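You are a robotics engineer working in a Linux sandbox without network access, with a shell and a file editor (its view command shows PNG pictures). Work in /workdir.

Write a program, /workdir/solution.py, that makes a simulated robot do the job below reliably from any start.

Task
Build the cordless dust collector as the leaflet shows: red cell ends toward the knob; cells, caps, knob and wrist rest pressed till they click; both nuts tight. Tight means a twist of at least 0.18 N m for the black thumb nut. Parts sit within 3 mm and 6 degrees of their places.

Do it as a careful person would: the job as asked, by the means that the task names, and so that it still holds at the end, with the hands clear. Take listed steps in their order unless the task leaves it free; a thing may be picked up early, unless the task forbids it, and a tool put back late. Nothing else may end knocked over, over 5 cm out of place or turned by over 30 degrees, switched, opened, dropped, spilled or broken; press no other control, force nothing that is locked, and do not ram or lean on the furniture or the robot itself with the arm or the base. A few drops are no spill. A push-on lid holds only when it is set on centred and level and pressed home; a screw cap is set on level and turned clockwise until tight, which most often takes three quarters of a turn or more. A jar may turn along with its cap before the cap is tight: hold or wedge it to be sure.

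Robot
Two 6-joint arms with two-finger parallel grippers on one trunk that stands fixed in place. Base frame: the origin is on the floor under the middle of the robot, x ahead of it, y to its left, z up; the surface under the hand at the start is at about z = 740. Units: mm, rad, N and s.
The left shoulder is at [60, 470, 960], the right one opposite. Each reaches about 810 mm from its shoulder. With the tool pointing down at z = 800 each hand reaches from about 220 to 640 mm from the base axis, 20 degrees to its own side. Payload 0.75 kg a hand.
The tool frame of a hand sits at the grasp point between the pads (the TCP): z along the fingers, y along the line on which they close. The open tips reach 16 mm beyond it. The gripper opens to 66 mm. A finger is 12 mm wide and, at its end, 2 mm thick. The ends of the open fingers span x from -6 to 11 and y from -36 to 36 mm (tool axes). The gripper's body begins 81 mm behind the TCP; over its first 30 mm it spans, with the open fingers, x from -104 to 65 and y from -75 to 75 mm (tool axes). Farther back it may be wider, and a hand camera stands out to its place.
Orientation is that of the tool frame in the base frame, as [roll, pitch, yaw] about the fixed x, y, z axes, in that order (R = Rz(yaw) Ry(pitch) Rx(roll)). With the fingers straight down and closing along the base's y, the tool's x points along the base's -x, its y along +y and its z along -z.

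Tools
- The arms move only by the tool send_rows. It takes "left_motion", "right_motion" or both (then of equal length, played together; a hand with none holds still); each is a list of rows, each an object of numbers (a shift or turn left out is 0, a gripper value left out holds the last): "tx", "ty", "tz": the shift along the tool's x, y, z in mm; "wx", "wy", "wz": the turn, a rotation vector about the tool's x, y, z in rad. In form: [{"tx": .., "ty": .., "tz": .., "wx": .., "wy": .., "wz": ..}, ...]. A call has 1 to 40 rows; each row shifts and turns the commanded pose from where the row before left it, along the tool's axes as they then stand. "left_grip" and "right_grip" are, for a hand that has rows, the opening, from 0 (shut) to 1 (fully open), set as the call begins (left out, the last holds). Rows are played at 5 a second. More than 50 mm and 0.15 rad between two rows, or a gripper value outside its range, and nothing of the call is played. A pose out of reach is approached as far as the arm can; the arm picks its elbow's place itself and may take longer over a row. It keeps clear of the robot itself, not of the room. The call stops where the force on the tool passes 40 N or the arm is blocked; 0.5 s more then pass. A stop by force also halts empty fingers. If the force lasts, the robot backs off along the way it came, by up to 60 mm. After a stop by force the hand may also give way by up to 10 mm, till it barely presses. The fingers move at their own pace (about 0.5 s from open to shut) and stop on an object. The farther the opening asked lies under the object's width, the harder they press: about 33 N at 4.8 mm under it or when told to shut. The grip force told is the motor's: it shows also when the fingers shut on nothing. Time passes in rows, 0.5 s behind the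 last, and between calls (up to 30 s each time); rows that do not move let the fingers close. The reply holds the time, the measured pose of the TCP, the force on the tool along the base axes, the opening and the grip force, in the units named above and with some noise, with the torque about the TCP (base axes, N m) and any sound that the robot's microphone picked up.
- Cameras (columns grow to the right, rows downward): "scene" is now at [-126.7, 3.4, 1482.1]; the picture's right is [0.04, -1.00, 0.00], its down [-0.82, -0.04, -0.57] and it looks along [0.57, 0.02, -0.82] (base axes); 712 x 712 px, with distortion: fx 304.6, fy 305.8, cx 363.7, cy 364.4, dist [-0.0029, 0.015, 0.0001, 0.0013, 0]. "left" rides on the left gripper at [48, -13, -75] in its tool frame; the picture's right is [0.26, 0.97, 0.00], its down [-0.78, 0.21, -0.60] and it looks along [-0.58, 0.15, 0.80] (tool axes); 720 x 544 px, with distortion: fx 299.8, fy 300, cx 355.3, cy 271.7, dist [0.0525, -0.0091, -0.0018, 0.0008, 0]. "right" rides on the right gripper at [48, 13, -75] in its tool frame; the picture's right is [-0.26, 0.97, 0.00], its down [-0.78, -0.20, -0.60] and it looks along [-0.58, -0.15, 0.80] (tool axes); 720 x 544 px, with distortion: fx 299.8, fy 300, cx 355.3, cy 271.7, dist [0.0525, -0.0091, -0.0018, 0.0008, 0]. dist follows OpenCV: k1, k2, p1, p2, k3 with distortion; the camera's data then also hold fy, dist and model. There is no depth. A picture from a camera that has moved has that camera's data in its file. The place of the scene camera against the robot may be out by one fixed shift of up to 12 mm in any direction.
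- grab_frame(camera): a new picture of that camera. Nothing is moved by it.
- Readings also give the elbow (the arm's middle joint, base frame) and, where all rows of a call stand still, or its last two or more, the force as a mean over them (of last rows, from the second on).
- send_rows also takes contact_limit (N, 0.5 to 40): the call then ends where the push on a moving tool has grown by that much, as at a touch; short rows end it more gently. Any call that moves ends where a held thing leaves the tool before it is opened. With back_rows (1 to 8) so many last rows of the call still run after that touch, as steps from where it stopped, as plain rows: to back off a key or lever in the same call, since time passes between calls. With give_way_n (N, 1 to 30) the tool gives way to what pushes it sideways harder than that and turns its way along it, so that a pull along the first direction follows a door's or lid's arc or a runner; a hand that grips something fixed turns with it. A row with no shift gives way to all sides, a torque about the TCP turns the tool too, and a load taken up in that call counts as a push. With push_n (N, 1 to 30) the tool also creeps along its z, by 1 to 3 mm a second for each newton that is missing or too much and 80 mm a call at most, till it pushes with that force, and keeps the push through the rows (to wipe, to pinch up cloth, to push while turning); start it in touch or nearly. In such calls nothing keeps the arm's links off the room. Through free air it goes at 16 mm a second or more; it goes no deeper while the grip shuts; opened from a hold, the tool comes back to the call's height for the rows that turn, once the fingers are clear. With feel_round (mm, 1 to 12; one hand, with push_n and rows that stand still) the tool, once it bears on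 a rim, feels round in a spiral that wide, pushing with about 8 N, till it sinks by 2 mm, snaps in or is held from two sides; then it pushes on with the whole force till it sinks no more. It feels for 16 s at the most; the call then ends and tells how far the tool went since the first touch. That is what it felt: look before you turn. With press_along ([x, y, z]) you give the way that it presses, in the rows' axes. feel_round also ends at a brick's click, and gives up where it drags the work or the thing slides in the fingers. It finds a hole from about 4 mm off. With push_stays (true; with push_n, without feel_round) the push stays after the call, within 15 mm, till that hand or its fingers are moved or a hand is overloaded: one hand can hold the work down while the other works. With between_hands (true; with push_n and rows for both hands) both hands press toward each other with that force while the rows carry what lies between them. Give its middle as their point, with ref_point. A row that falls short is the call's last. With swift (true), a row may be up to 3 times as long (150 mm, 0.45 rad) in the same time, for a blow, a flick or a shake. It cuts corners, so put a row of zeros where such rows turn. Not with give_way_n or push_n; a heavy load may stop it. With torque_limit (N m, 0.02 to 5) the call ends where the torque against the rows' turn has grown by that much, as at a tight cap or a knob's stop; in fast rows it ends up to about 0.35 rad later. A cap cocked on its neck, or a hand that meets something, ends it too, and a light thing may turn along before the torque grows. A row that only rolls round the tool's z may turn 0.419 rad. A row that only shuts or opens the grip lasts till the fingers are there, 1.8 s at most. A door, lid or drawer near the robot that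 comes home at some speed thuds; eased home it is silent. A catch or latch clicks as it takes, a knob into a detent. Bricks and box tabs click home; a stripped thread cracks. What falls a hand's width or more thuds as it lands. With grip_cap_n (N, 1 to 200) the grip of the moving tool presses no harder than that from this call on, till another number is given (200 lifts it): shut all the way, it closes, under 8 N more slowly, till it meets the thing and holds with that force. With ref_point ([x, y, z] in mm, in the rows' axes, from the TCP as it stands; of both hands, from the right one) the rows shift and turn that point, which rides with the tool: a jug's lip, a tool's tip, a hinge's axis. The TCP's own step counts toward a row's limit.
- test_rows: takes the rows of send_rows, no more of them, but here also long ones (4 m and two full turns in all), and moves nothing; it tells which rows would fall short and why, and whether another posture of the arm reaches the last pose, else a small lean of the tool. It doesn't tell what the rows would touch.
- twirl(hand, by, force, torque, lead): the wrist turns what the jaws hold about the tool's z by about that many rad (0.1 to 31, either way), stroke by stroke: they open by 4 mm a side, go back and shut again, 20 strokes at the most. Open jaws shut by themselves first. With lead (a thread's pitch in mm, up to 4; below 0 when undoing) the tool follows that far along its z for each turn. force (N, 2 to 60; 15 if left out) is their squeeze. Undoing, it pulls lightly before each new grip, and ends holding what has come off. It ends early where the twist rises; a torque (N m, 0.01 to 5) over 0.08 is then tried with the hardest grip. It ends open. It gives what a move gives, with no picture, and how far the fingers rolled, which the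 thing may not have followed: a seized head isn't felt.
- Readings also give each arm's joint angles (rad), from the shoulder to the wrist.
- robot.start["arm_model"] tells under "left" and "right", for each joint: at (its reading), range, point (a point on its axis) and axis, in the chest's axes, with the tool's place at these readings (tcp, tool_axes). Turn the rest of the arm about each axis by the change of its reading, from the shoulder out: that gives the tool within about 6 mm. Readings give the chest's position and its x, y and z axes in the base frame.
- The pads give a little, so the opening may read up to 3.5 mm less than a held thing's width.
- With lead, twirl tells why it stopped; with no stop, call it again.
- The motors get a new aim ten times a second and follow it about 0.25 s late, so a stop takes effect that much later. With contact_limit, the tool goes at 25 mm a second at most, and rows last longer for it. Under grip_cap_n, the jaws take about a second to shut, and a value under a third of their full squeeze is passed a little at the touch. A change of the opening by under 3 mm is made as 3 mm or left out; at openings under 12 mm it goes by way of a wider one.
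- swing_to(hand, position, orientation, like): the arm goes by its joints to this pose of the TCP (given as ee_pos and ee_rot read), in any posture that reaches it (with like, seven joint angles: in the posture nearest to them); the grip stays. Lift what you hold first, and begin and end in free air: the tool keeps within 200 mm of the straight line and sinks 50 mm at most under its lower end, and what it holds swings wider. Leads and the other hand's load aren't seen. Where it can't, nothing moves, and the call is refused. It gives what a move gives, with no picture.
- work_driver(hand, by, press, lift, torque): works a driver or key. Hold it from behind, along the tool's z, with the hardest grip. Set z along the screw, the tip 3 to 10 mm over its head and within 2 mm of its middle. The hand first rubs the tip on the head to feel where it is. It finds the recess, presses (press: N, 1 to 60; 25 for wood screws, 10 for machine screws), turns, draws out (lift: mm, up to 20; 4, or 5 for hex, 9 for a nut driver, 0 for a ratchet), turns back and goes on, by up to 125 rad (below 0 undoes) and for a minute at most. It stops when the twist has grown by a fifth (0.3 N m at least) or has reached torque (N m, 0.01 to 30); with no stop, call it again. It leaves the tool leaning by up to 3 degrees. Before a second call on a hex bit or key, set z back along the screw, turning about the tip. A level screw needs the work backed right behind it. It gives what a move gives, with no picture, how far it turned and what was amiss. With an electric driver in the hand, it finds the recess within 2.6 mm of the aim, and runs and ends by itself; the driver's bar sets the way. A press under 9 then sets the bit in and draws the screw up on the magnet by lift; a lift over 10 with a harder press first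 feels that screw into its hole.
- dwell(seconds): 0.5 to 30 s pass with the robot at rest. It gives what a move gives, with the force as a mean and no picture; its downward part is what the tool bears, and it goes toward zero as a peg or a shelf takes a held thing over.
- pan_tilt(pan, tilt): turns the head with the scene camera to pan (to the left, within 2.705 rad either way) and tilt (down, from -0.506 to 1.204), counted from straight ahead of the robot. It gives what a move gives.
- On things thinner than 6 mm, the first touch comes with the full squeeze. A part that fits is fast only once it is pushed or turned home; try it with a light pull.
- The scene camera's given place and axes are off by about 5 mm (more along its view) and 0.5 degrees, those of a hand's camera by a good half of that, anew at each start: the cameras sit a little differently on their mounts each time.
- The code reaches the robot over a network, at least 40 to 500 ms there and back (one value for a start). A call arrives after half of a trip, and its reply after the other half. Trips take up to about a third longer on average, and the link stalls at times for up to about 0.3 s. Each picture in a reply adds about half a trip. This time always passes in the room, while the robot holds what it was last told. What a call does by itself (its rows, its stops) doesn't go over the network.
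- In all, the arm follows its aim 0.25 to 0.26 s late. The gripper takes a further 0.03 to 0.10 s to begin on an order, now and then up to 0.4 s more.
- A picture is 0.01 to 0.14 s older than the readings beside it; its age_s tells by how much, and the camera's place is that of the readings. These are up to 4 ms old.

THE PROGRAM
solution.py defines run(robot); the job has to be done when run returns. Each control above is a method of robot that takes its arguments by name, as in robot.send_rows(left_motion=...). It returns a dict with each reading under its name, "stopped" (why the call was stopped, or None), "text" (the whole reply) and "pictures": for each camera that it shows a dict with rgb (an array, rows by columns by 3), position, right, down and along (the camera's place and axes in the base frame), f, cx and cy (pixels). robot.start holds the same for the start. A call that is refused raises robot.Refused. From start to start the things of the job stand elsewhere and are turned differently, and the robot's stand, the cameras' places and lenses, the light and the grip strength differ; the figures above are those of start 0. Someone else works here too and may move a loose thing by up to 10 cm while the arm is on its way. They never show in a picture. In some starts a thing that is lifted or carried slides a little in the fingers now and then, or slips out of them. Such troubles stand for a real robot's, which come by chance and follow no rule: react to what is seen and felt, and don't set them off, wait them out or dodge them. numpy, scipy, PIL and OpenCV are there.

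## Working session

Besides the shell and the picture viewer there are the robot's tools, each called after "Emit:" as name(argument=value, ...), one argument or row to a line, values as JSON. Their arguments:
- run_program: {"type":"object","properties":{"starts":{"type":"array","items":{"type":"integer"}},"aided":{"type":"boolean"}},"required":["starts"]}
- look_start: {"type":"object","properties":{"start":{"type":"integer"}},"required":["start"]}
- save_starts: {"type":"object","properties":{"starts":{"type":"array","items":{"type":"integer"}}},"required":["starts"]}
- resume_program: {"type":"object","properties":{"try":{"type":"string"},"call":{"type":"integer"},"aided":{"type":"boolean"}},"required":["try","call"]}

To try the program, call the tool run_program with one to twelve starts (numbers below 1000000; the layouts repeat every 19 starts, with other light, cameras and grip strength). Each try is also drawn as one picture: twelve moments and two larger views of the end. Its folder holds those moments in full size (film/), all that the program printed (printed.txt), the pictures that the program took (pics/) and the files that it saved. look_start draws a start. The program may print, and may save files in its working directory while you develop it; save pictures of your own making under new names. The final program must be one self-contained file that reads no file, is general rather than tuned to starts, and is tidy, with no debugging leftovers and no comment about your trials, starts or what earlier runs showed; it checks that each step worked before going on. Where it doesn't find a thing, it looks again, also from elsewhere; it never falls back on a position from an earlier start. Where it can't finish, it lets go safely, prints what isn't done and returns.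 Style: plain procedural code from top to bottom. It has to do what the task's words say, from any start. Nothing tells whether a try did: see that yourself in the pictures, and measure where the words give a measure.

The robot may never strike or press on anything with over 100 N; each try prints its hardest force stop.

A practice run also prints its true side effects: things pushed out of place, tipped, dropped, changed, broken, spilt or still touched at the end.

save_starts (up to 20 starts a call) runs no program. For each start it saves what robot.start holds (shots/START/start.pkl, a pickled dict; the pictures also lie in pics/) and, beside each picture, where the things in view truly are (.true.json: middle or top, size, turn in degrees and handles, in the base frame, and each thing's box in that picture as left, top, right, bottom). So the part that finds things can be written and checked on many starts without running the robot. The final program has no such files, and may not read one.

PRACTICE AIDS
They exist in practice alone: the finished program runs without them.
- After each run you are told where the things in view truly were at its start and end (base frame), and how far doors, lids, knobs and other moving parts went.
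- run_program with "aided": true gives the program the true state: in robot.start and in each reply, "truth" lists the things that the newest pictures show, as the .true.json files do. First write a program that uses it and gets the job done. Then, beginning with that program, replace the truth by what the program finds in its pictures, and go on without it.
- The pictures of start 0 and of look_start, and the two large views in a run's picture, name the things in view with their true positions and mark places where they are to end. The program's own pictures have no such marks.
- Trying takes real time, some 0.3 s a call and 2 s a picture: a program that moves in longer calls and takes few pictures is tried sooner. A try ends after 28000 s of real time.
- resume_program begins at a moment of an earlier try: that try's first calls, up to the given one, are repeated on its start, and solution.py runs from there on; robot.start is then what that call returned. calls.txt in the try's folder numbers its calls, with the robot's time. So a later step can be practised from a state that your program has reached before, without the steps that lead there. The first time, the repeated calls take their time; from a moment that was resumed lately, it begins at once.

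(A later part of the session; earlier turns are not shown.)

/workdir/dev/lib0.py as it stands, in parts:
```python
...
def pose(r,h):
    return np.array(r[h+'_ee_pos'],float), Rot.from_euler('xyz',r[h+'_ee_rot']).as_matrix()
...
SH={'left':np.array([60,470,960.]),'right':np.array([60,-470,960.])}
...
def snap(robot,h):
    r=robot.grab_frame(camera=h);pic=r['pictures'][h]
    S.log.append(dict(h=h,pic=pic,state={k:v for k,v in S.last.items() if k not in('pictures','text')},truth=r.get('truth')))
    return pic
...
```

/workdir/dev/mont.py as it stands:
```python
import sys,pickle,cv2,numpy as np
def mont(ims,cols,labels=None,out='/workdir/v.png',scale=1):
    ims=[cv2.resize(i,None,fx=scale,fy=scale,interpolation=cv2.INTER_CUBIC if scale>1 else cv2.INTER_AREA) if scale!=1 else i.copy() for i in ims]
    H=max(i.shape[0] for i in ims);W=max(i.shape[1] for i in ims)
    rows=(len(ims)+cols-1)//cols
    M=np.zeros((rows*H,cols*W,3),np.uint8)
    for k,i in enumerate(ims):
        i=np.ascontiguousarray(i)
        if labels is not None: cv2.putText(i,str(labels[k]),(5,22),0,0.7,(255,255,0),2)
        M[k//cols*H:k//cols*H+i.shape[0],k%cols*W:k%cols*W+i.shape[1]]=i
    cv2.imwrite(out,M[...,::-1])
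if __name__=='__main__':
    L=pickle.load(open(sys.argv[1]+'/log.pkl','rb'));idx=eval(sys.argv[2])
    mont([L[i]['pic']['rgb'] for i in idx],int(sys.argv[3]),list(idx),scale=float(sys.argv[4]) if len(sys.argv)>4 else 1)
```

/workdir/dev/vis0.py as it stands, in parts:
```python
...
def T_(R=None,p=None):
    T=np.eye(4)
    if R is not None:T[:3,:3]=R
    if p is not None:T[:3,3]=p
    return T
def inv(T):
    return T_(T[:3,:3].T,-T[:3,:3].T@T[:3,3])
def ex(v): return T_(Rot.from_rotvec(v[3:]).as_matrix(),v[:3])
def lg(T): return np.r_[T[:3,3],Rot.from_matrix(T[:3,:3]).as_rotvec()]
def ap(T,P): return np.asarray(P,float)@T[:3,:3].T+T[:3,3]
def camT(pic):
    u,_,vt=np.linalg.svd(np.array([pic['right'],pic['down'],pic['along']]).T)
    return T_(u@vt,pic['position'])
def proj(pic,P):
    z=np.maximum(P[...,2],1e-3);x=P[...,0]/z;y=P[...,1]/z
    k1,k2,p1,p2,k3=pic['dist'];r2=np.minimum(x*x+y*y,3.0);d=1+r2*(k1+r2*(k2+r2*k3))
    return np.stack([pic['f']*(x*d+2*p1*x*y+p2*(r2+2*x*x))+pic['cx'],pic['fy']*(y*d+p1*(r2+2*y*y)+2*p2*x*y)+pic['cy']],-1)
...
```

View /workdir/v.png

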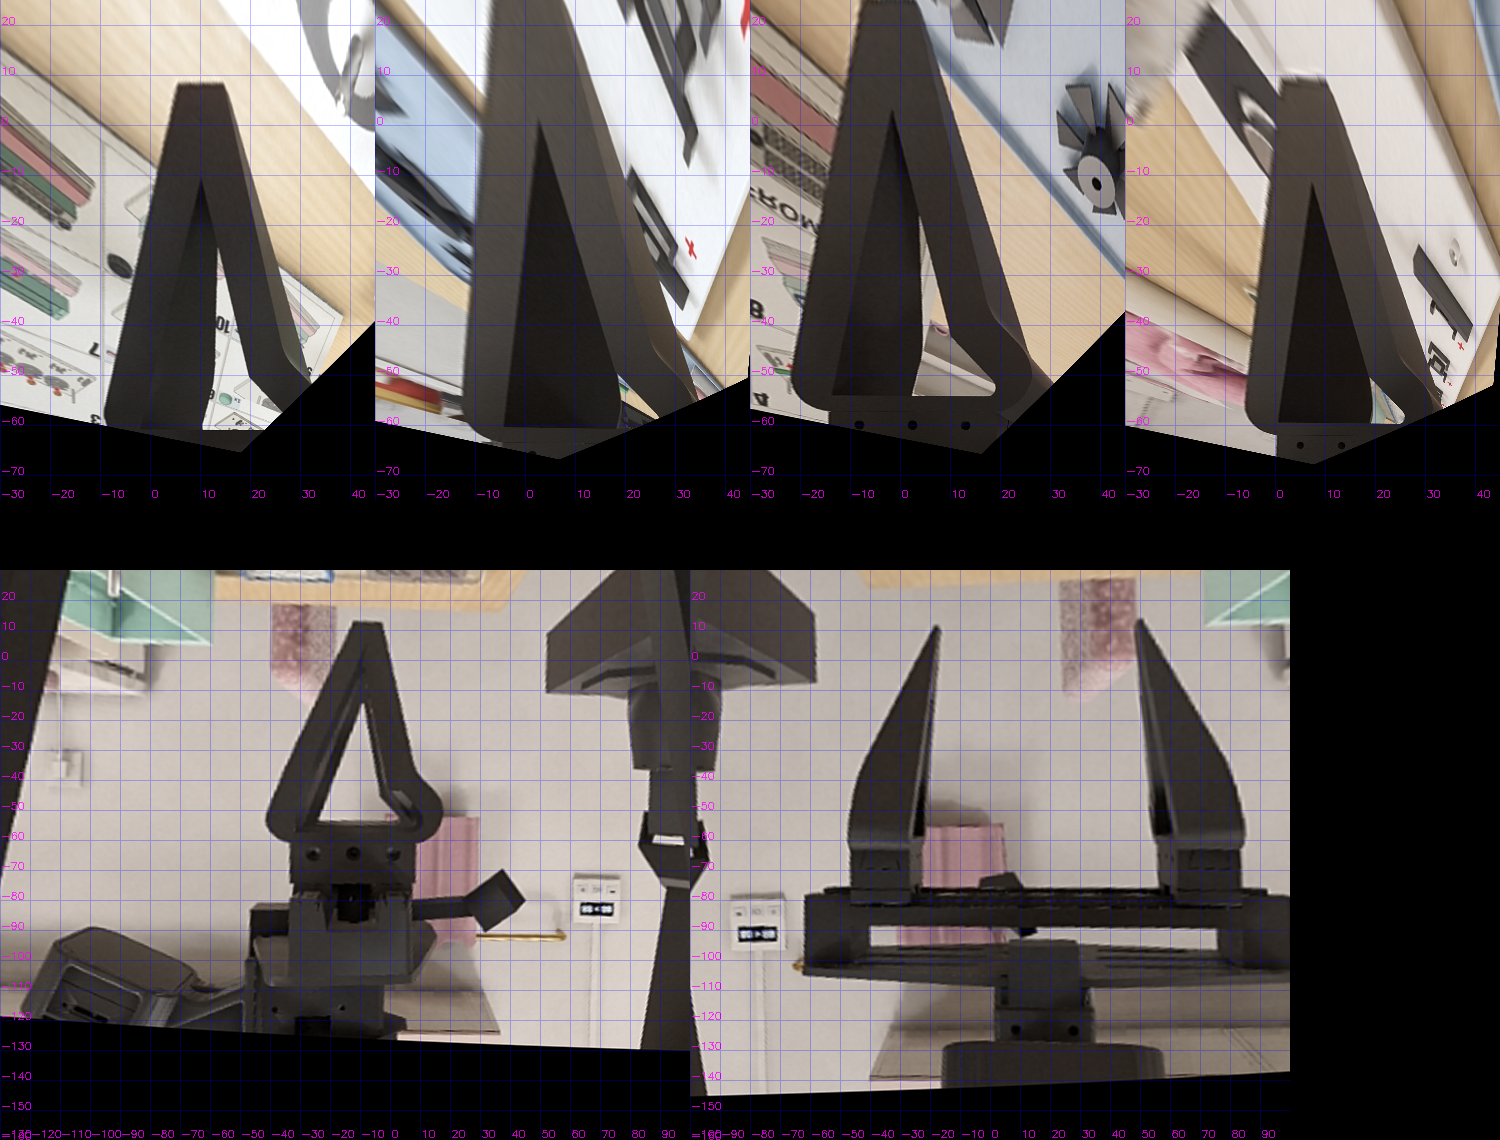

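```bash
cd /workdir/dev; cat > fing.py <<'EOF'
from vis0 import *
np.set_printoptions(suppress=True,linewidth=160,precision=2)
data=[];Cn={h:[] for h in SH}
for s in range(19):
    d=pickle.load(open(f'../shots/{s}/start.pkl','rb'))
    for h in SH:
        p,R=pose(d,h);Cn[h].append(lg(inv(T_(R,p))@camT(d['pictures'][h])));data.append((h,d['pictures'][h],66.,len(data)))
for l in pickle.load(open('../runs/005_start0/log.pkl','rb')):
    o=l['state'][l['h']+'_opening']
    if 25<o<60: data.append((l['h'],l['pic'],o,int(l['h']=='right')))
np.set_printoptions(precision=4)
for h in SH: print(h,np.mean(Cn[h],0),np.std(Cn[h],0))
np.set_printoptions(precision=2)
C0={h:ex(np.mean(Cn[h],0)) for h in SH}
V=np.array([[-2.5,0,16],[8.5,0,16],[8.5,2,16],[-16,5,-50],[18,19,-32]])
SEG=[(0,3,14,.03,.9),(0,1,6,.2,.8),(2,4,14,.03,.6)]
def pts(V,o):
    P=[];Q=[]
    for s in(1,-1):
        W=(V+[0,o/2,0])*[1,s,1]
        for a,b,n,t0,t1 in SEG:
            t=np.linspace(t0,t1,n)[:,None];P.append(W[a]+(W[b]-W[a])*t);Q.append(W[a]+(W[b]-W[a])*(t+.01))
    return np.vstack(P),np.vstack(Q)
SIGN=np.array([sg*s for s in(1,-1) for (a,b,n,_,_),sg in zip(SEG,(-1,1,1)) for i in range(n)])
def nrm(pic,T,P,Q):
    uv=proj(pic,ap(inv(T),P));t=proj(pic,ap(inv(T),Q))-uv;n=np.c_[t[:,1],-t[:,0]]/np.linalg.norm(t,axis=1)[:,None]*SIGN[:,None]
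    return uv,n
def gray(pic,s): return cv2.GaussianBlur(pic['rgb'].astype(np.float32).max(2),(0,0),s)
M=np.zeros((38,6))
def Tc(h,m): return T_(None,m[:3])@C0[h]@ex(np.r_[0,0,0,m[3:]])
for h,pic,o,k in data[:38]:
    P,Q=pts(V,o);uv,n=nrm(pic,C0[h],P,Q);g=gray(pic,1.5);a=np.arange(-9,9.1,.75);G=np.array(np.meshgrid(a,a,a)).reshape(3,-1).T
    u=proj(pic,(P[None]-G[:,None]-C0[h][:3,3])@C0[h][:3,:3]).astype(np.float32);n=n.astype(np.float32)*4
    a_,b_=cv2.remap(g,u+n,None,1),cv2.remap(g,u-n,None,1)
    M[k,:3]=G[np.clip(a_-b_,0,60).mean(1).argmax()]
for w in(14,10,6,4,3,2,2):
    obs=[]
    for h,pic,o,k in data:
        P,Q=pts(V,o);uv,n=nrm(pic,Tc(h,M[k]),P,Q);s=np.arange(-w-1,w+1.01,.25);X=(uv[:,None]+n[:,None]*s[None,:,None]).astype(np.float32)
        v=cv2.remap(gray(pic,.6),X,None,cv2.INTER_CUBIC);d=v[:,8:]-v[:,:-8];j=d.argmax(1);obs.append((uv+n*s[4:-4][j][:,None],n,d.max(1)>30))
    def un(x):
        V2=V.copy();V2[0,0]+=x[0];V2[1,0]+=x[1];V2[2,0]+=x[1];V2[2,1]+=x[2];V2[3,:2]+=x[3:5];V2[4,:2]+=x[5:7];V2[:3,2]+=x[7]
        return V2,M+x[8:].reshape(-1,6)
    def f(x):
        V2,M2=un(x);r=[]
        for (h,pic,o,k),(q,n,ok) in zip(data,obs): r.append(((proj(pic,ap(inv(Tc(h,M2[k])),pts(V2,o)[0]))-q)*n).sum(1)*ok)
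        return np.r_[np.concatenate(r),(M2/[12,12,12,.02,.02,.02]).ravel()]
    x=np.zeros(8+38*6)
    for it in range(3):
        r=f(x);J=np.zeros((len(r),len(x)))
        for i in range(8): J[:,i]=(f(x+np.eye(len(x))[i]*1e-3)-r)/1e-3
        own=np.r_[np.repeat([d[3] for d in data],68),np.repeat(np.arange(38),6)]
        for c in range(6):
            dx=np.zeros(len(x));dx[8+c::6]=1e-4;J[np.arange(len(r)),8+own*6+c]=(f(x+dx)-r)/1e-4
        wt=1/(1+(r/(w/4))**2);wt[-228:]=1;x-=np.linalg.solve(J.T@(J*wt[:,None])+1e-3*np.eye(len(x)),J.T@(wt*r))
    V,M=un(x);print(w,np.median(abs(r[:-228])),(abs(r[:-228])<1).mean())
print(V);print(M.mean(0),M[:,:3].std(0),np.degrees(M[:,3:].std(0)),M[:2])
ims=[]
for h,pic,o,k in [data[i] for i in(0,7,12,39)]:
    im=pic['rgb'].copy()
    for u in proj(pic,ap(inv(Tc(h,M[k])),pts(V,o)[0])): cv2.circle(im,tuple(np.round(u).astype(int)),1,(0,255,0),-1)
    ims.append(im[130:500,80:680])
mont(ims,2)
EOF
time python3 fing.py
```

```text
left [ 48.1039 -12.7429 -74.6088  -0.5434  -0.4187   1.2638] [0.1708 0.202  0.2352 0.0013 0.0013 0.0008]
right [ 48.4667  12.9184 -74.9439  -0.4481  -0.5827   1.7585] [0.6252 0.5327 0.4667 0.0013 0.0015 0.001 ]
14 0.12507946393109481 0.9642857142857143
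10 0.11230504707245177 0.9761904761904762
6 0.0679573384174821 0.9831932773109243
4 0.04781965845401059 0.9880952380952381
3 0.03558425927148315 0.988795518207283
2 0.03576554179580656 0.9908963585434174
2 0.03365894953229023 0.9929971988795518
[[ -1.94   0.    17.29]
 [  7.76   0.    17.29]
 [  7.76   2.48  17.29]
 [-26.14   6.67 -50.  ]
 [ 17.94  23.03 -32.  ]]
[ 0.  -0.6 -0.  -0.   0.   0. ] [2.66 1.71 2.93] [0.17 0.17 0.16] [[-3.65 -3.    3.13 -0.   -0.    0.01]
 [ 1.9  -1.41 -2.83 -0.01 -0.01 -0.  ]]
real	0m10.262s
user	0m11.726s
sys	0m0.584s
```

View /workdir/v.png

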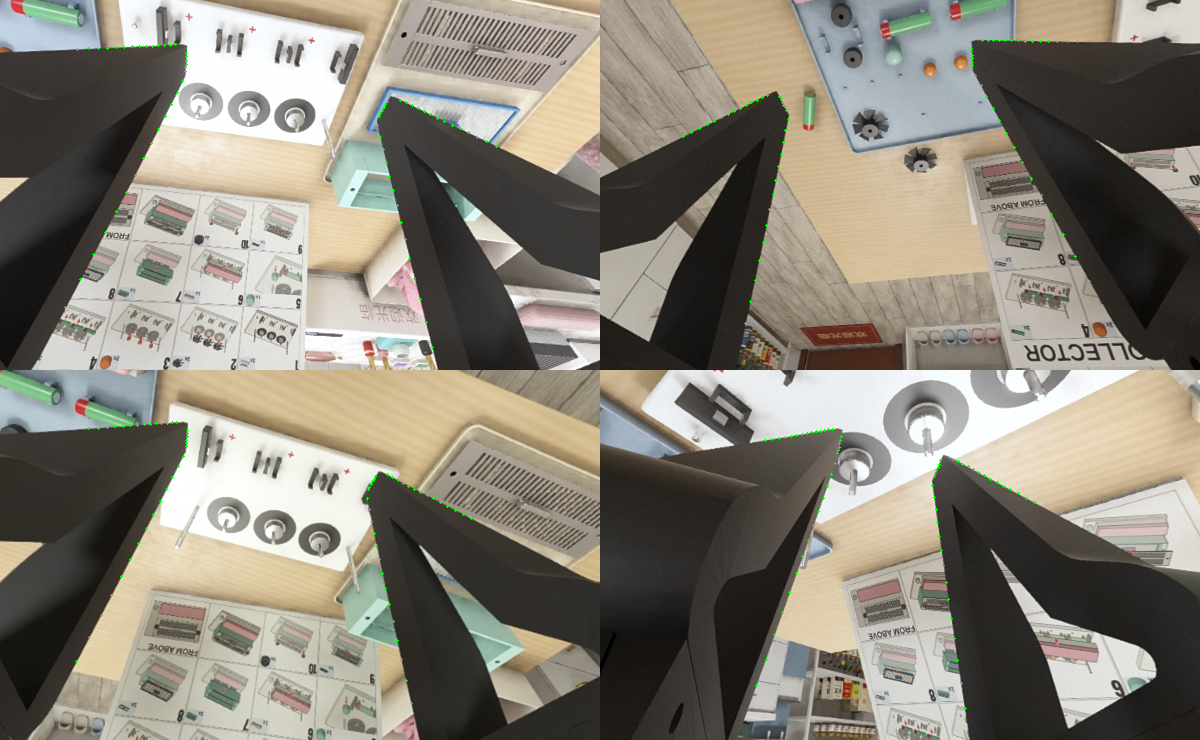

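```bash
cd /workdir; ls; ls dev runs; cat dev/lib0.py
```

```text
dev
pics
runs
shots
solution.py
start0
v.png
v2.png
v3.png
dev:
Ts0.pkl
Ts1.pkl
Ts2.pkl
ba.py
ba0.py
ba1.py
ba2.py
cal0.py
fing.py
id0.py
id1.py
lib0.py
mont.py
trk0.py
vis0.py

runs:
002_start2
003_start0
004_start0
005_start0
006_start0
006_start2
006_start6
import numpy as np, cv2, time, pickle
from scipy.spatial.transform import Rotation as Rot
def pose(r,h):
    return np.array(r[h+'_ee_pos'],float), Rot.from_euler('xyz',r[h+'_ee_rot']).as_matrix()
def Rz(a): return Rot.from_euler('z',a).as_matrix()
def Ry(a): return Rot.from_euler('y',a).as_matrix()
def Rx(a): return Rot.from_euler('x',a).as_matrix()
DOWN=np.diag([-1.,1,-1])
SH={'left':np.array([60,470,960.]),'right':np.array([60,-470,960.])}
SG={'left':-1,'right':1}
def fk(h,q):
    s=SG[h]
    R=Rz(s*q[0])@Ry(q[1]); p=SH[h]+R@np.array([59.55,0,300])
    R=R@Ry(q[3]); p=p+R@np.array([0,0,300.])
    R=R@Rz(s*q[4])@Ry(q[5])@Rz(s*q[6]); p=p+R@np.array([0,0,199.8])
    return p,R
def ik(h,p,R):
    s=SG[h]; w=p-R[:,2]*199.8-SH[h]
    az=np.arctan2(w[1],w[0]); r=np.hypot(w[0],w[1]); d=np.hypot(r,w[2])
    L1=np.hypot(59.55,300);L2=300;off=np.arctan2(59.55,300)
    c=(d*d-L1*L1-L2*L2)/(2*L1*L2)
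    if abs(c)>1: return None
    e=np.arccos(c); a=np.arctan2(r,w[2])-np.arctan2(L2*np.sin(e),L1+L2*np.cos(e))
    q1=a-off;q3=e+off
    M=(Rz(az)@Ry(q1+q3)).T@R
    a4,a5,a6=Rot.from_matrix(M).as_euler('ZYZ')
    return np.array([s*az,q1,0,q3,s*a4,a5,s*a6])
def toolR(h,p,tilt,roll):
    """tilt outward from the shoulder, roll about tool z"""
    az=np.arctan2(p[1]-SH[h][1],p[0]-SH[h][0])
    return Rz(az)@Ry(np.pi-tilt)@Rz(roll)
def rows_to(p0,R0,p1,R1,step=25,ang=0.1,nmin=1):
    rv=Rot.from_matrix(R0.T@R1).as_rotvec()
    n=int(max(nmin,np.ceil(np.linalg.norm(p1-p0)/step),np.ceil(np.linalg.norm(rv)/ang)))
    rows=[];R=R0
    for i in range(n):
        t=R.T@(p1-p0)/n
        rows.append(dict(tx=t[0],ty=t[1],tz=t[2],wx=rv[0]/n,wy=rv[1]/n,wz=rv[2]/n))
        R=R@Rot.from_rotvec(rv/n).as_matrix()
    return [{k:float(v) for k,v in r.items()} for r in rows]
class S:
    cmd={};log=[]
def rep(h,p,R,tag=''):
    p1,R1=pose(S.last,h); q=np.array(S.last[h+'_joint angles']); qc=ik(h,np.array(p,float),R)
    print(tag,h,np.round(p,1),'err',np.round(p1-p,1),np.round(np.degrees(Rot.from_matrix(R1@R.T).as_rotvec()),2),'dq',None if qc is None else np.round((q-qc)*1000).astype(int),S.last['stopped'],S.last[h+'_wrist_force'],S.last['clock'])
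def goto(robot,h,p,R,**kw):
    p0,R0=S.cmd[h];p=np.array(p,float)
    rows=rows_to(p0,R0,p,R)
    while rows:
        S.last=robot.send_rows(**{h+'_motion':rows[:40]},**kw); rows=rows[40:]
    S.cmd[h]=(p,R)
    rep(h,p,R,'goto')
def swing(robot,h,p,R):
    p=np.array(p,float);q=ik(h,p,R)
    try:
        S.last=robot.swing_to(hand=h,position=[float(x) for x in p],orientation=[float(x) for x in Rot.from_matrix(R).as_euler('xyz')],like=[float(x) for x in q])
    except Exception as e:
        print('swing refused',p,e);return False
    S.cmd[h]=(p,R);rep(h,p,R,'swing');return True
def snap(robot,h):
    r=robot.grab_frame(camera=h);pic=r['pictures'][h]
    S.log.append(dict(h=h,pic=pic,state={k:v for k,v in S.last.items() if k not in('pictures','text')},truth=r.get('truth')))
    return pic
def begin(robot):
    S.last=robot.start;S.log=[]
    for h in SH: S.cmd[h]=pose(S.last,h)
def end():
    pickle.dump(S.log,open('log.pkl','wb'))
CAM={'left':(np.array([48,-13,-75.]),np.array([[.26,.97,0],[-.78,.21,-.6],[-.58,.15,.8]]).T),'right':(np.array([48,13,-75.]),np.array([[-.26,.97,0],[-.78,-.2,-.6],[-.58,-.15,.8]]).T)}
```

```bash
cd /workdir; cat dev/vis0.py dev/trk0.py dev/ba.py dev/ba0.py
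```

```text
import sys; sys.path.insert(0,'/workdir/dev')
from lib0 import *
from mont import mont
from scipy.optimize import least_squares
from scipy.ndimage import map_coordinates
def T_(R=None,p=None):
    T=np.eye(4)
    if R is not None:T[:3,:3]=R
    if p is not None:T[:3,3]=p
    return T
def inv(T):
    return T_(T[:3,:3].T,-T[:3,:3].T@T[:3,3])
def ex(v): return T_(Rot.from_rotvec(v[3:]).as_matrix(),v[:3])
def lg(T): return np.r_[T[:3,3],Rot.from_matrix(T[:3,:3]).as_rotvec()]
def ap(T,P): return np.asarray(P,float)@T[:3,:3].T+T[:3,3]
def camT(pic):
    u,_,vt=np.linalg.svd(np.array([pic['right'],pic['down'],pic['along']]).T)
    return T_(u@vt,pic['position'])
def proj(pic,P):
    z=np.maximum(P[...,2],1e-3);x=P[...,0]/z;y=P[...,1]/z
    k1,k2,p1,p2,k3=pic['dist'];r2=np.minimum(x*x+y*y,3.0);d=1+r2*(k1+r2*(k2+r2*k3))
    return np.stack([pic['f']*(x*d+2*p1*x*y+p2*(r2+2*x*x))+pic['cx'],pic['fy']*(y*d+p1*(r2+2*y*y)+2*p2*x*y)+pic['cy']],-1)
def rays(pic,uv):
    K=np.array([[pic['f'],0,pic['cx']],[0,pic['fy'],pic['cy']],[0,0,1]])
    n=cv2.undistortPointsIter(np.asarray(uv,float).reshape(-1,1,2),K,np.array(pic['dist'],float),None,None,(3,30,1e-6)).reshape(-1,2)
    return np.c_[n,np.ones(len(n))]
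def onplane(pic,T,uv,z):
    d=rays(pic,uv)@T[:3,:3].T
    return T[:3,3]+d*((z-T[2,3])/d[:,2])[:,None]
def rectify(pic,T,xr,yr,z,s=3,axes=(0,1,2),grid=10):
    X,Y=np.meshgrid(np.arange(xr[0],xr[1],1/s),np.arange(yr[1],yr[0],-1/s))
    P=np.zeros(X.shape+(3,));P[...,axes[0]]=X;P[...,axes[1]]=Y;P[...,axes[2]]=z
    uv=proj(pic,ap(inv(T),P)).astype(np.float32)
    im=cv2.remap(pic['rgb'],uv[...,0],uv[...,1],cv2.INTER_CUBIC)
    if grid:
        o=im.copy()
        for x in range(int(np.ceil(xr[0]/grid))*grid,int(xr[1]),grid):
            c=int(round((x-xr[0])*s));cv2.line(o,(c,0),(c,o.shape[0]),(0,0,255),1);cv2.putText(im,str(x),(c+1,im.shape[0]-3),0,0.35,(255,0,255),1)
        for y in range(int(np.ceil(yr[0]/grid))*grid,int(yr[1]),grid):
            c=int(round((yr[1]-y)*s));cv2.line(o,(0,c),(o.shape[1],c),(0,0,255),1);cv2.putText(im,str(y),(1,c-1),0,0.35,(255,0,255),1)
        im=cv2.addWeighted(im,0.75,o,0.25,0)
    return im
import sys; sys.path.insert(0,'/workdir/dev')
from vis0 import *
COL=dict(white=(235,235,238),dark=(70,68,68),red=(200,50,50),steel=(170,168,165),wood=(220,190,145),orange=(225,130,50),green=(110,190,125),mint=(165,215,195),pink=(235,195,205),blue=(70,125,190),tray=(160,175,195),beige=(200,190,170),hole=(15,15,15),grey=(175,172,168))
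NAMES=list(COL);RGB=np.array([COL[n] for n in NAMES],float)
def box(x0,x1,y0,y1,z0,z1,c): return [0,(x0+x1)/2,(y0+y1)/2,(z0+z1)/2,abs(x1-x0)/2,abs(y1-y0)/2,abs(z1-z0)/2,NAMES.index(c)]
def cyl(x,y,r,z0,z1,c): return [1,x,y,(z0+z1)/2,r,r,abs(z1-z0)/2,NAMES.index(c)]
def cast(S,o,d):
    O=(o-S[:,1:4])/S[:,4:7];D=d[:,None,:]/S[:,4:7];D=np.where(abs(D)<1e-9,1e-9,D)
    a=(-1-O)/D;b=(1-O)/D;lo=np.minimum(a,b);hi=np.maximum(a,b)
    A=D[...,0]**2+D[...,1]**2;Bq=(O[:,0]*D[...,0]+O[:,1]*D[...,1])/A;disc=Bq*Bq-(O[:,0]**2+O[:,1]**2-1)/A
    sq=np.sqrt(np.maximum(disc,0));rd=S[:,0]>0
    t0=np.maximum(np.where(rd,-Bq-sq,lo[...,:2].max(-1)),lo[...,2]);t1=np.minimum(np.where(rd,-Bq+sq,hi[...,:2].min(-1)),hi[...,2])
    t=np.where((t0<t1)&(t0>0),t0,np.inf);j=t.argmin(1);tt=t[np.arange(len(j)),j]
    return tt,np.where(np.isfinite(tt),j,-1)
def outline(S,o,gap=3.):
    """silhouette samples: prim index, unit coords, tangent, outward"""
    I=[];U=[];Tn=[];N=[]
    for i,s in enumerate(S):
        c,h=s[1:4],s[4:7];e=(o-c)/h
        if s[0]:
            n=int(np.clip(2*np.pi*h[0]/gap,12,70));t=(np.arange(n)+.5)*2*np.pi/n;r=np.c_[np.cos(t),np.sin(t),0*t];side=r@e>1
            for z in(-1,1):
                k=side!=(e[2]*z>1);U.append(r[k]+[0,0,z]);Tn.append(np.cross([0,0,1],r[k]));N.append(r[k]+[0,0,z]);I+=[i]*k.sum()
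            d=np.hypot(*e[:2]);n=int(2*h[2]/gap)
            if d>1 and n:
                for sg in(-1,1):
                    t=np.arctan2(e[1],e[0])+sg*np.arccos(1/d);r=np.array([np.cos(t),np.sin(t),0])
                    U.append(r+np.outer((np.arange(n)+.5)*2/n-1,[0,0,1]));Tn.append(np.tile([0,0,1.],(n,1)));N.append(np.tile(r,(n,1)));I+=[i]*n
        else:
            for a in range(3):
                b,c_=(a+1)%3,(a+2)%3;n=min(int(2*h[a]/gap+0.4),40)
                for sb in(-1,1):
                    for sc in(-1,1):
                        if n and (e[b]*sb>1)!=(e[c_]*sc>1):
                            u=np.zeros((n,3));u[:,b]=sb;u[:,c_]=sc;N.append(u.copy());u[:,a]=((np.arange(n)+.5)*2/n-1)*(1-min(.5,.7/h[a]));U.append(u);Tn.append(np.tile(np.eye(3)[a],(n,1)));I+=[i]*n
    return np.array(I),np.vstack(U),np.vstack(Tn),np.vstack(N)
def samples(pic,T,S,use,mask,back='wood',gap=3.):
    o=T[:3,3];I,U,Tn,N=outline(S,o,gap);P=S[I,1:4]+S[I,4:7]*U
    C=ap(inv(T),P);uv=proj(pic,C)
    ok=use[I]&(C[:,2]>25)&(uv[:,0]>3)&(uv[:,0]<716)&(uv[:,1]>3)&(uv[:,1]<540)&(np.hypot(C[:,0],C[:,1])<1.7*C[:,2])
    ok[ok]&=mask[uv[ok,1].astype(int),uv[ok,0].astype(int)]==0
    I,U,Tn,N,P,C,uv=[a[ok] for a in(I,U,Tn,N,P,C,uv)]
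    m=np.cross(P-o,Tn);m/=np.linalg.norm(m,axis=1)[:,None];m*=np.sign((m*N).sum(1))[:,None]
    px=C[:,2:]/300
    ti,ji=cast(S,o,P-m*px*0.1-o);t2,j2=cast(S,o,P-m*px*1.5-o);to,jo=cast(S,o,P+m*px*1.5-o)
    ci=S[j2,7].astype(int);co=np.where(jo<0,NAMES.index(back),S[jo,7].astype(int))
    ok=(ji==I)&(ci!=co)&(ci==S[I,7])&(j2>=0)
    t=proj(pic,ap(inv(T),P+0.1*Tn))-uv;n=np.c_[-t[:,1],t[:,0]];n/=np.linalg.norm(n,axis=1)[:,None]
    n*=np.sign((n*(proj(pic,ap(inv(T),P+0.1*m))-uv)).sum(1))[:,None]
    return dict(I=I[ok],U=U[ok],P=P[ok],uv=uv[ok],n=n[ok],ci=ci[ok],co=co[ok])
W=np.array([[.33,.34,.33],[1.2,-1.2,0],[.7,.7,-1.4]])
def search(pic,s,w,thr=0.3):
    if 'feat' not in pic: pic['feat']=cv2.GaussianBlur(pic['rgb'].astype(np.float32),(0,0),0.6)@W.T.astype(np.float32)
    st=0.5;k=np.arange(-w-1,w+1.01,st);X=(s['uv'][:,None]+s['n'][:,None]*k[None,:,None]).astype(np.float32)
    v=cv2.remap(pic['feat'],X[...,0],X[...,1],cv2.INTER_CUBIC,borderMode=cv2.BORDER_REPLICATE)
    e=(RGB[s['co']]-RGB[s['ci']])@W.T;e/=(e*e).sum(1)[:,None];v=(v*e[:,None]).sum(2);d=v[:,4:]-v[:,:-4];k=k[2:-2]
    j=(np.minimum(d,0.7)*np.exp(-0.5*(k/(1.5*w))**2)).argmax(1);i=np.arange(len(j))
    for _ in range(3):
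        j=np.clip(j,1,len(k)-2);j=j+(d[i,j+1]>d[i,j])*1-((d[i,j-1]>d[i,j])&(d[i,j+1]<=d[i,j]))*1
    ok=(d[i,j]>thr)&(j>0)&(j<len(k)-1);j=np.clip(j,1,len(k)-2)
    a,b,c=d[i,j-1],d[i,j],d[i,j+1];off=k[j]+st*np.clip(0.5*(a-c)/(a-2*b+c-1e-9),-1,1)
    s['q']=s['uv']+s['n']*off[:,None];s['ok']=ok;s['off']=off;s['d']=d;s['k']=k
    return s
def fit(pic,T,S,use,mask,ws=(20,12,8,5,3,3),back='wood',prior=(10,0.05)):
    T0=T.copy()
    for w in ws:
        s=search(pic,samples(pic,T,S,use,mask,back),w);k=s['ok']
        def f(v):
            Tn=T@ex(v);d=lg(inv(T0)@Tn)
            return np.r_[((proj(pic,ap(inv(Tn),s['P'][k]))-s['q'][k])*s['n'][k]).sum(1),d[:3]/prior[0]*w/6,d[3:]/prior[1]*w/6]
        r=least_squares(f,np.zeros(6),loss='cauchy',f_scale=w/5,x_scale=[1,1,1,.005,.005,.005],max_nfev=12);T=T@ex(r.x)
    return T,(abs(r.fun[:-6])<1).sum()/len(k),len(k),np.median(abs(r.fun[:-6]))
def coarse(pic,T,S,use,mask,rng=45,back='wood'):
    s=samples(pic,T,S,use,mask*0,back,gap=6);search(pic,s,1)
    F=cv2.GaussianBlur(pic['feat'],(0,0),2.0);e=(RGB[s['co']]-RGB[s['ci']])@W.T;e/=(e*e).sum(1)[:,None]
    C=ap(inv(T),s['P']);best=(-1,)
    a=np.arange(-rng,rng+1,5)/300
    for rz in(-.06,-.03,0,.03,.06):
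        V=np.array([[x,y,rz] for x in a for y in a]);R=Rot.from_rotvec(V).as_matrix()
        uv=proj(pic,np.einsum('nj,kji->kni',C,R)).astype(np.float32);n=s['n'].astype(np.float32)*3
        d=((cv2.remap(F,uv+n,None,cv2.INTER_LINEAR,borderMode=cv2.BORDER_REPLICATE)-cv2.remap(F,uv-n,None,cv2.INTER_LINEAR,borderMode=cv2.BORDER_REPLICATE))*e).sum(2)
        d*=cv2.remap(mask,uv,None,cv2.INTER_NEAREST,borderValue=1)==0
        sc=np.clip(d,0,.5).mean(1);j=sc.argmax()
        if sc[j]>best[0]: best=(sc[j],V[j])
    return T@ex(np.r_[0,0,0,best[1]])
def draw(pic,T,S,use,mask,sc=2,back='wood'):
    s=samples(pic,T,S,use,mask,back,gap=1.5);im=cv2.resize(pic['rgb'],None,fx=sc,fy=sc,interpolation=cv2.INTER_CUBIC)
    for u in s['uv']: cv2.circle(im,tuple(np.round((u+.5)*sc-.5).astype(int)),1,(0,255,0),-1)
    return im
def fmask(L,h):
    ims=np.array([l['pic']['rgb'].max(2) for l in L if l['h']==h])
    m=(np.percentile(ims,85,axis=0)<135).astype(np.uint8)
    return cv2.dilate(cv2.morphologyEx(m,cv2.MORPH_OPEN,np.ones((5,5))),np.ones((7,7)))
from trk0 import *
from scipy.sparse import lil_matrix
def ba(model,G,fixed,pics,Ts,masks,usef,ws=(6,4,3,2,2),back='wood',freeT=True):
    keys=[k for k in G if k not in fixed];G=dict(G);idx=list(Ts)
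    for w in ws:
        S=model(G);use=usef(S)
        sm={i:search(pics[i],samples(pics[i],Ts[i],S,use,masks[i],back),w) for i in idx}
        def res(S,i,T):
            s=sm[i];k=s['ok'];P=S[s['I'][k],1:4]+S[s['I'][k],4:7]*s['U'][k]
            return ((proj(pics[i],ap(inv(T),P))-s['q'][k])*s['n'][k]).sum(1)
        for it in range(6):
            S=model(G);r=[res(S,i,Ts[i]) for i in idx];off=np.r_[0,np.cumsum([len(x) for x in r])];r0=np.concatenate(r)
            J=np.zeros((len(r0),len(keys)+6*len(idx)))
            for a,k in enumerate(keys):
                S2=model({**G,k:G[k]+.01});J[:,a]=(np.concatenate([res(S2,i,Ts[i]) for i in idx])-r0)/.01
            if freeT:
              for b,i in enumerate(idx):
                for c in range(6):
                    v=np.zeros(6);v[c]=.01 if c<3 else 1e-4
                    J[off[b]:off[b+1],len(keys)+6*b+c]=(res(S,i,Ts[i]@ex(v))-r[b])/.01
            wt=1/(1+(r0/(w/5))**2);H=J.T@(J*wt[:,None])+np.eye(J.shape[1])*.3;x=-np.linalg.solve(H,J.T@(wt*r0))
            for a,k in enumerate(keys):G[k]+=x[a]
            for b,i in enumerate(idx):Ts[i]=Ts[i]@ex(x[len(keys)+6*b:][:6]*[1,1,1,.01,.01,.01])
        print(w,len(r0),np.median(abs(r0)).round(3),(abs(r0)<1).mean().round(3))
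    sd=np.sqrt(np.diag(np.linalg.inv(H)))*.5
    print(', '.join(f'{k}={G[k]:.2f}({sd[a]:.2f})' for a,k in enumerate(keys)))
    return G,Ts
from trk0 import *
L=pickle.load(open('/workdir/runs/004_start0/log.pkl','rb'))
B=T_(Rz(np.radians(-88)),[431,62,760]);FM=fmask(L,'left')
G=dict(cx=-15,cy=40,pitch=69,r=31,px=-2.5,py=-75,pp=75,a=4,b=1,th=20,y=-56,kx=-15,kp=75,kd=24,kw=3,ko=13.5,ki=10.5,kh=15,kb=4,wx=-15,wd=118,wt=3.5,ww=25,wh=24,sw=2.5,sy=9,sh=18,hx=145,hy=90,mr=15,mh=3,mr2=13,mh2=14,sr=3,sh2=42,stx=112,str=3,sth=87)
def model(g):
    S=[box(-g['hx'],g['hx'],-g['hy'],g['hy'],-g['th'],0,'white')];y=g['y']
    for k in(-1,0,1):
        x=g['cx']+k*g['pitch'];S+=[cyl(x,g['cy'],g['r'],0,.1,'dark'),cyl(x,g['cy'],g['mr'],0,g['mh'],'steel'),cyl(x,g['cy'],g['mr2'],0,g['mh2'],'steel'),cyl(x,g['cy'],g['sr'],0,g['sh2'],'steel')]
        x=g['px']+k*g['pp'];a,b=g['a'],g['b'];S+=[box(x-a,x+a,g['py']-b,g['py']+b,0,.1,'red'),box(x-b,x+b,g['py']-a,g['py']+a,0,.1,'red')]
        for s in(-1,1):
            x=g['kx']+k*g['kp']+s*g['kd'];w=g['kw']
            S+=[box(x-w,x+w,y-g['ko'],y+g['ko'],0,g['kb'],'dark'),box(x-w,x+w,y+g['ki'],y+g['ko'],0,g['kh'],'dark'),box(x-w,x+w,y-g['ko'],y-g['ki'],0,g['kh'],'dark')]
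    for s in(-1,1):
        x=g['wx']+s*g['wd'];S+=[box(x-g['wt'],x+g['wt'],y-g['ww'],y+g['ww'],0,g['wh'],'dark')]
        x=g['kx']+s*g['kp']/2;S+=[box(x-g['sw'],x+g['sw'],y-g['sy'],y+g['sy'],0,g['sh'],'dark')]
        S+=[cyl(g['cx']+s*g['stx'],g['cy'],g['str'],0,g['sth'],'steel')]
    return np.array(S,float)
if __name__=='__main__':
    S=model(G);use=S[:,7]!=NAMES.index('steel')
    Ts={}
    for i in list(range(15))+[19]:
        pic=L[i]['pic'];T0=inv(B)@camT(pic)
        T=coarse(pic,T0,S,use,FM);T,fr,n,md=fit(pic,T,S,use,FM);Ts[i]=T
        d=lg(inv(T0)@T);print(i,d[:3].round(1),np.degrees(d[3:]).round(1),round(fr,2),n,round(md,2))
    pickle.dump(Ts,open('/workdir/dev/Ts0.pkl','wb'))
```

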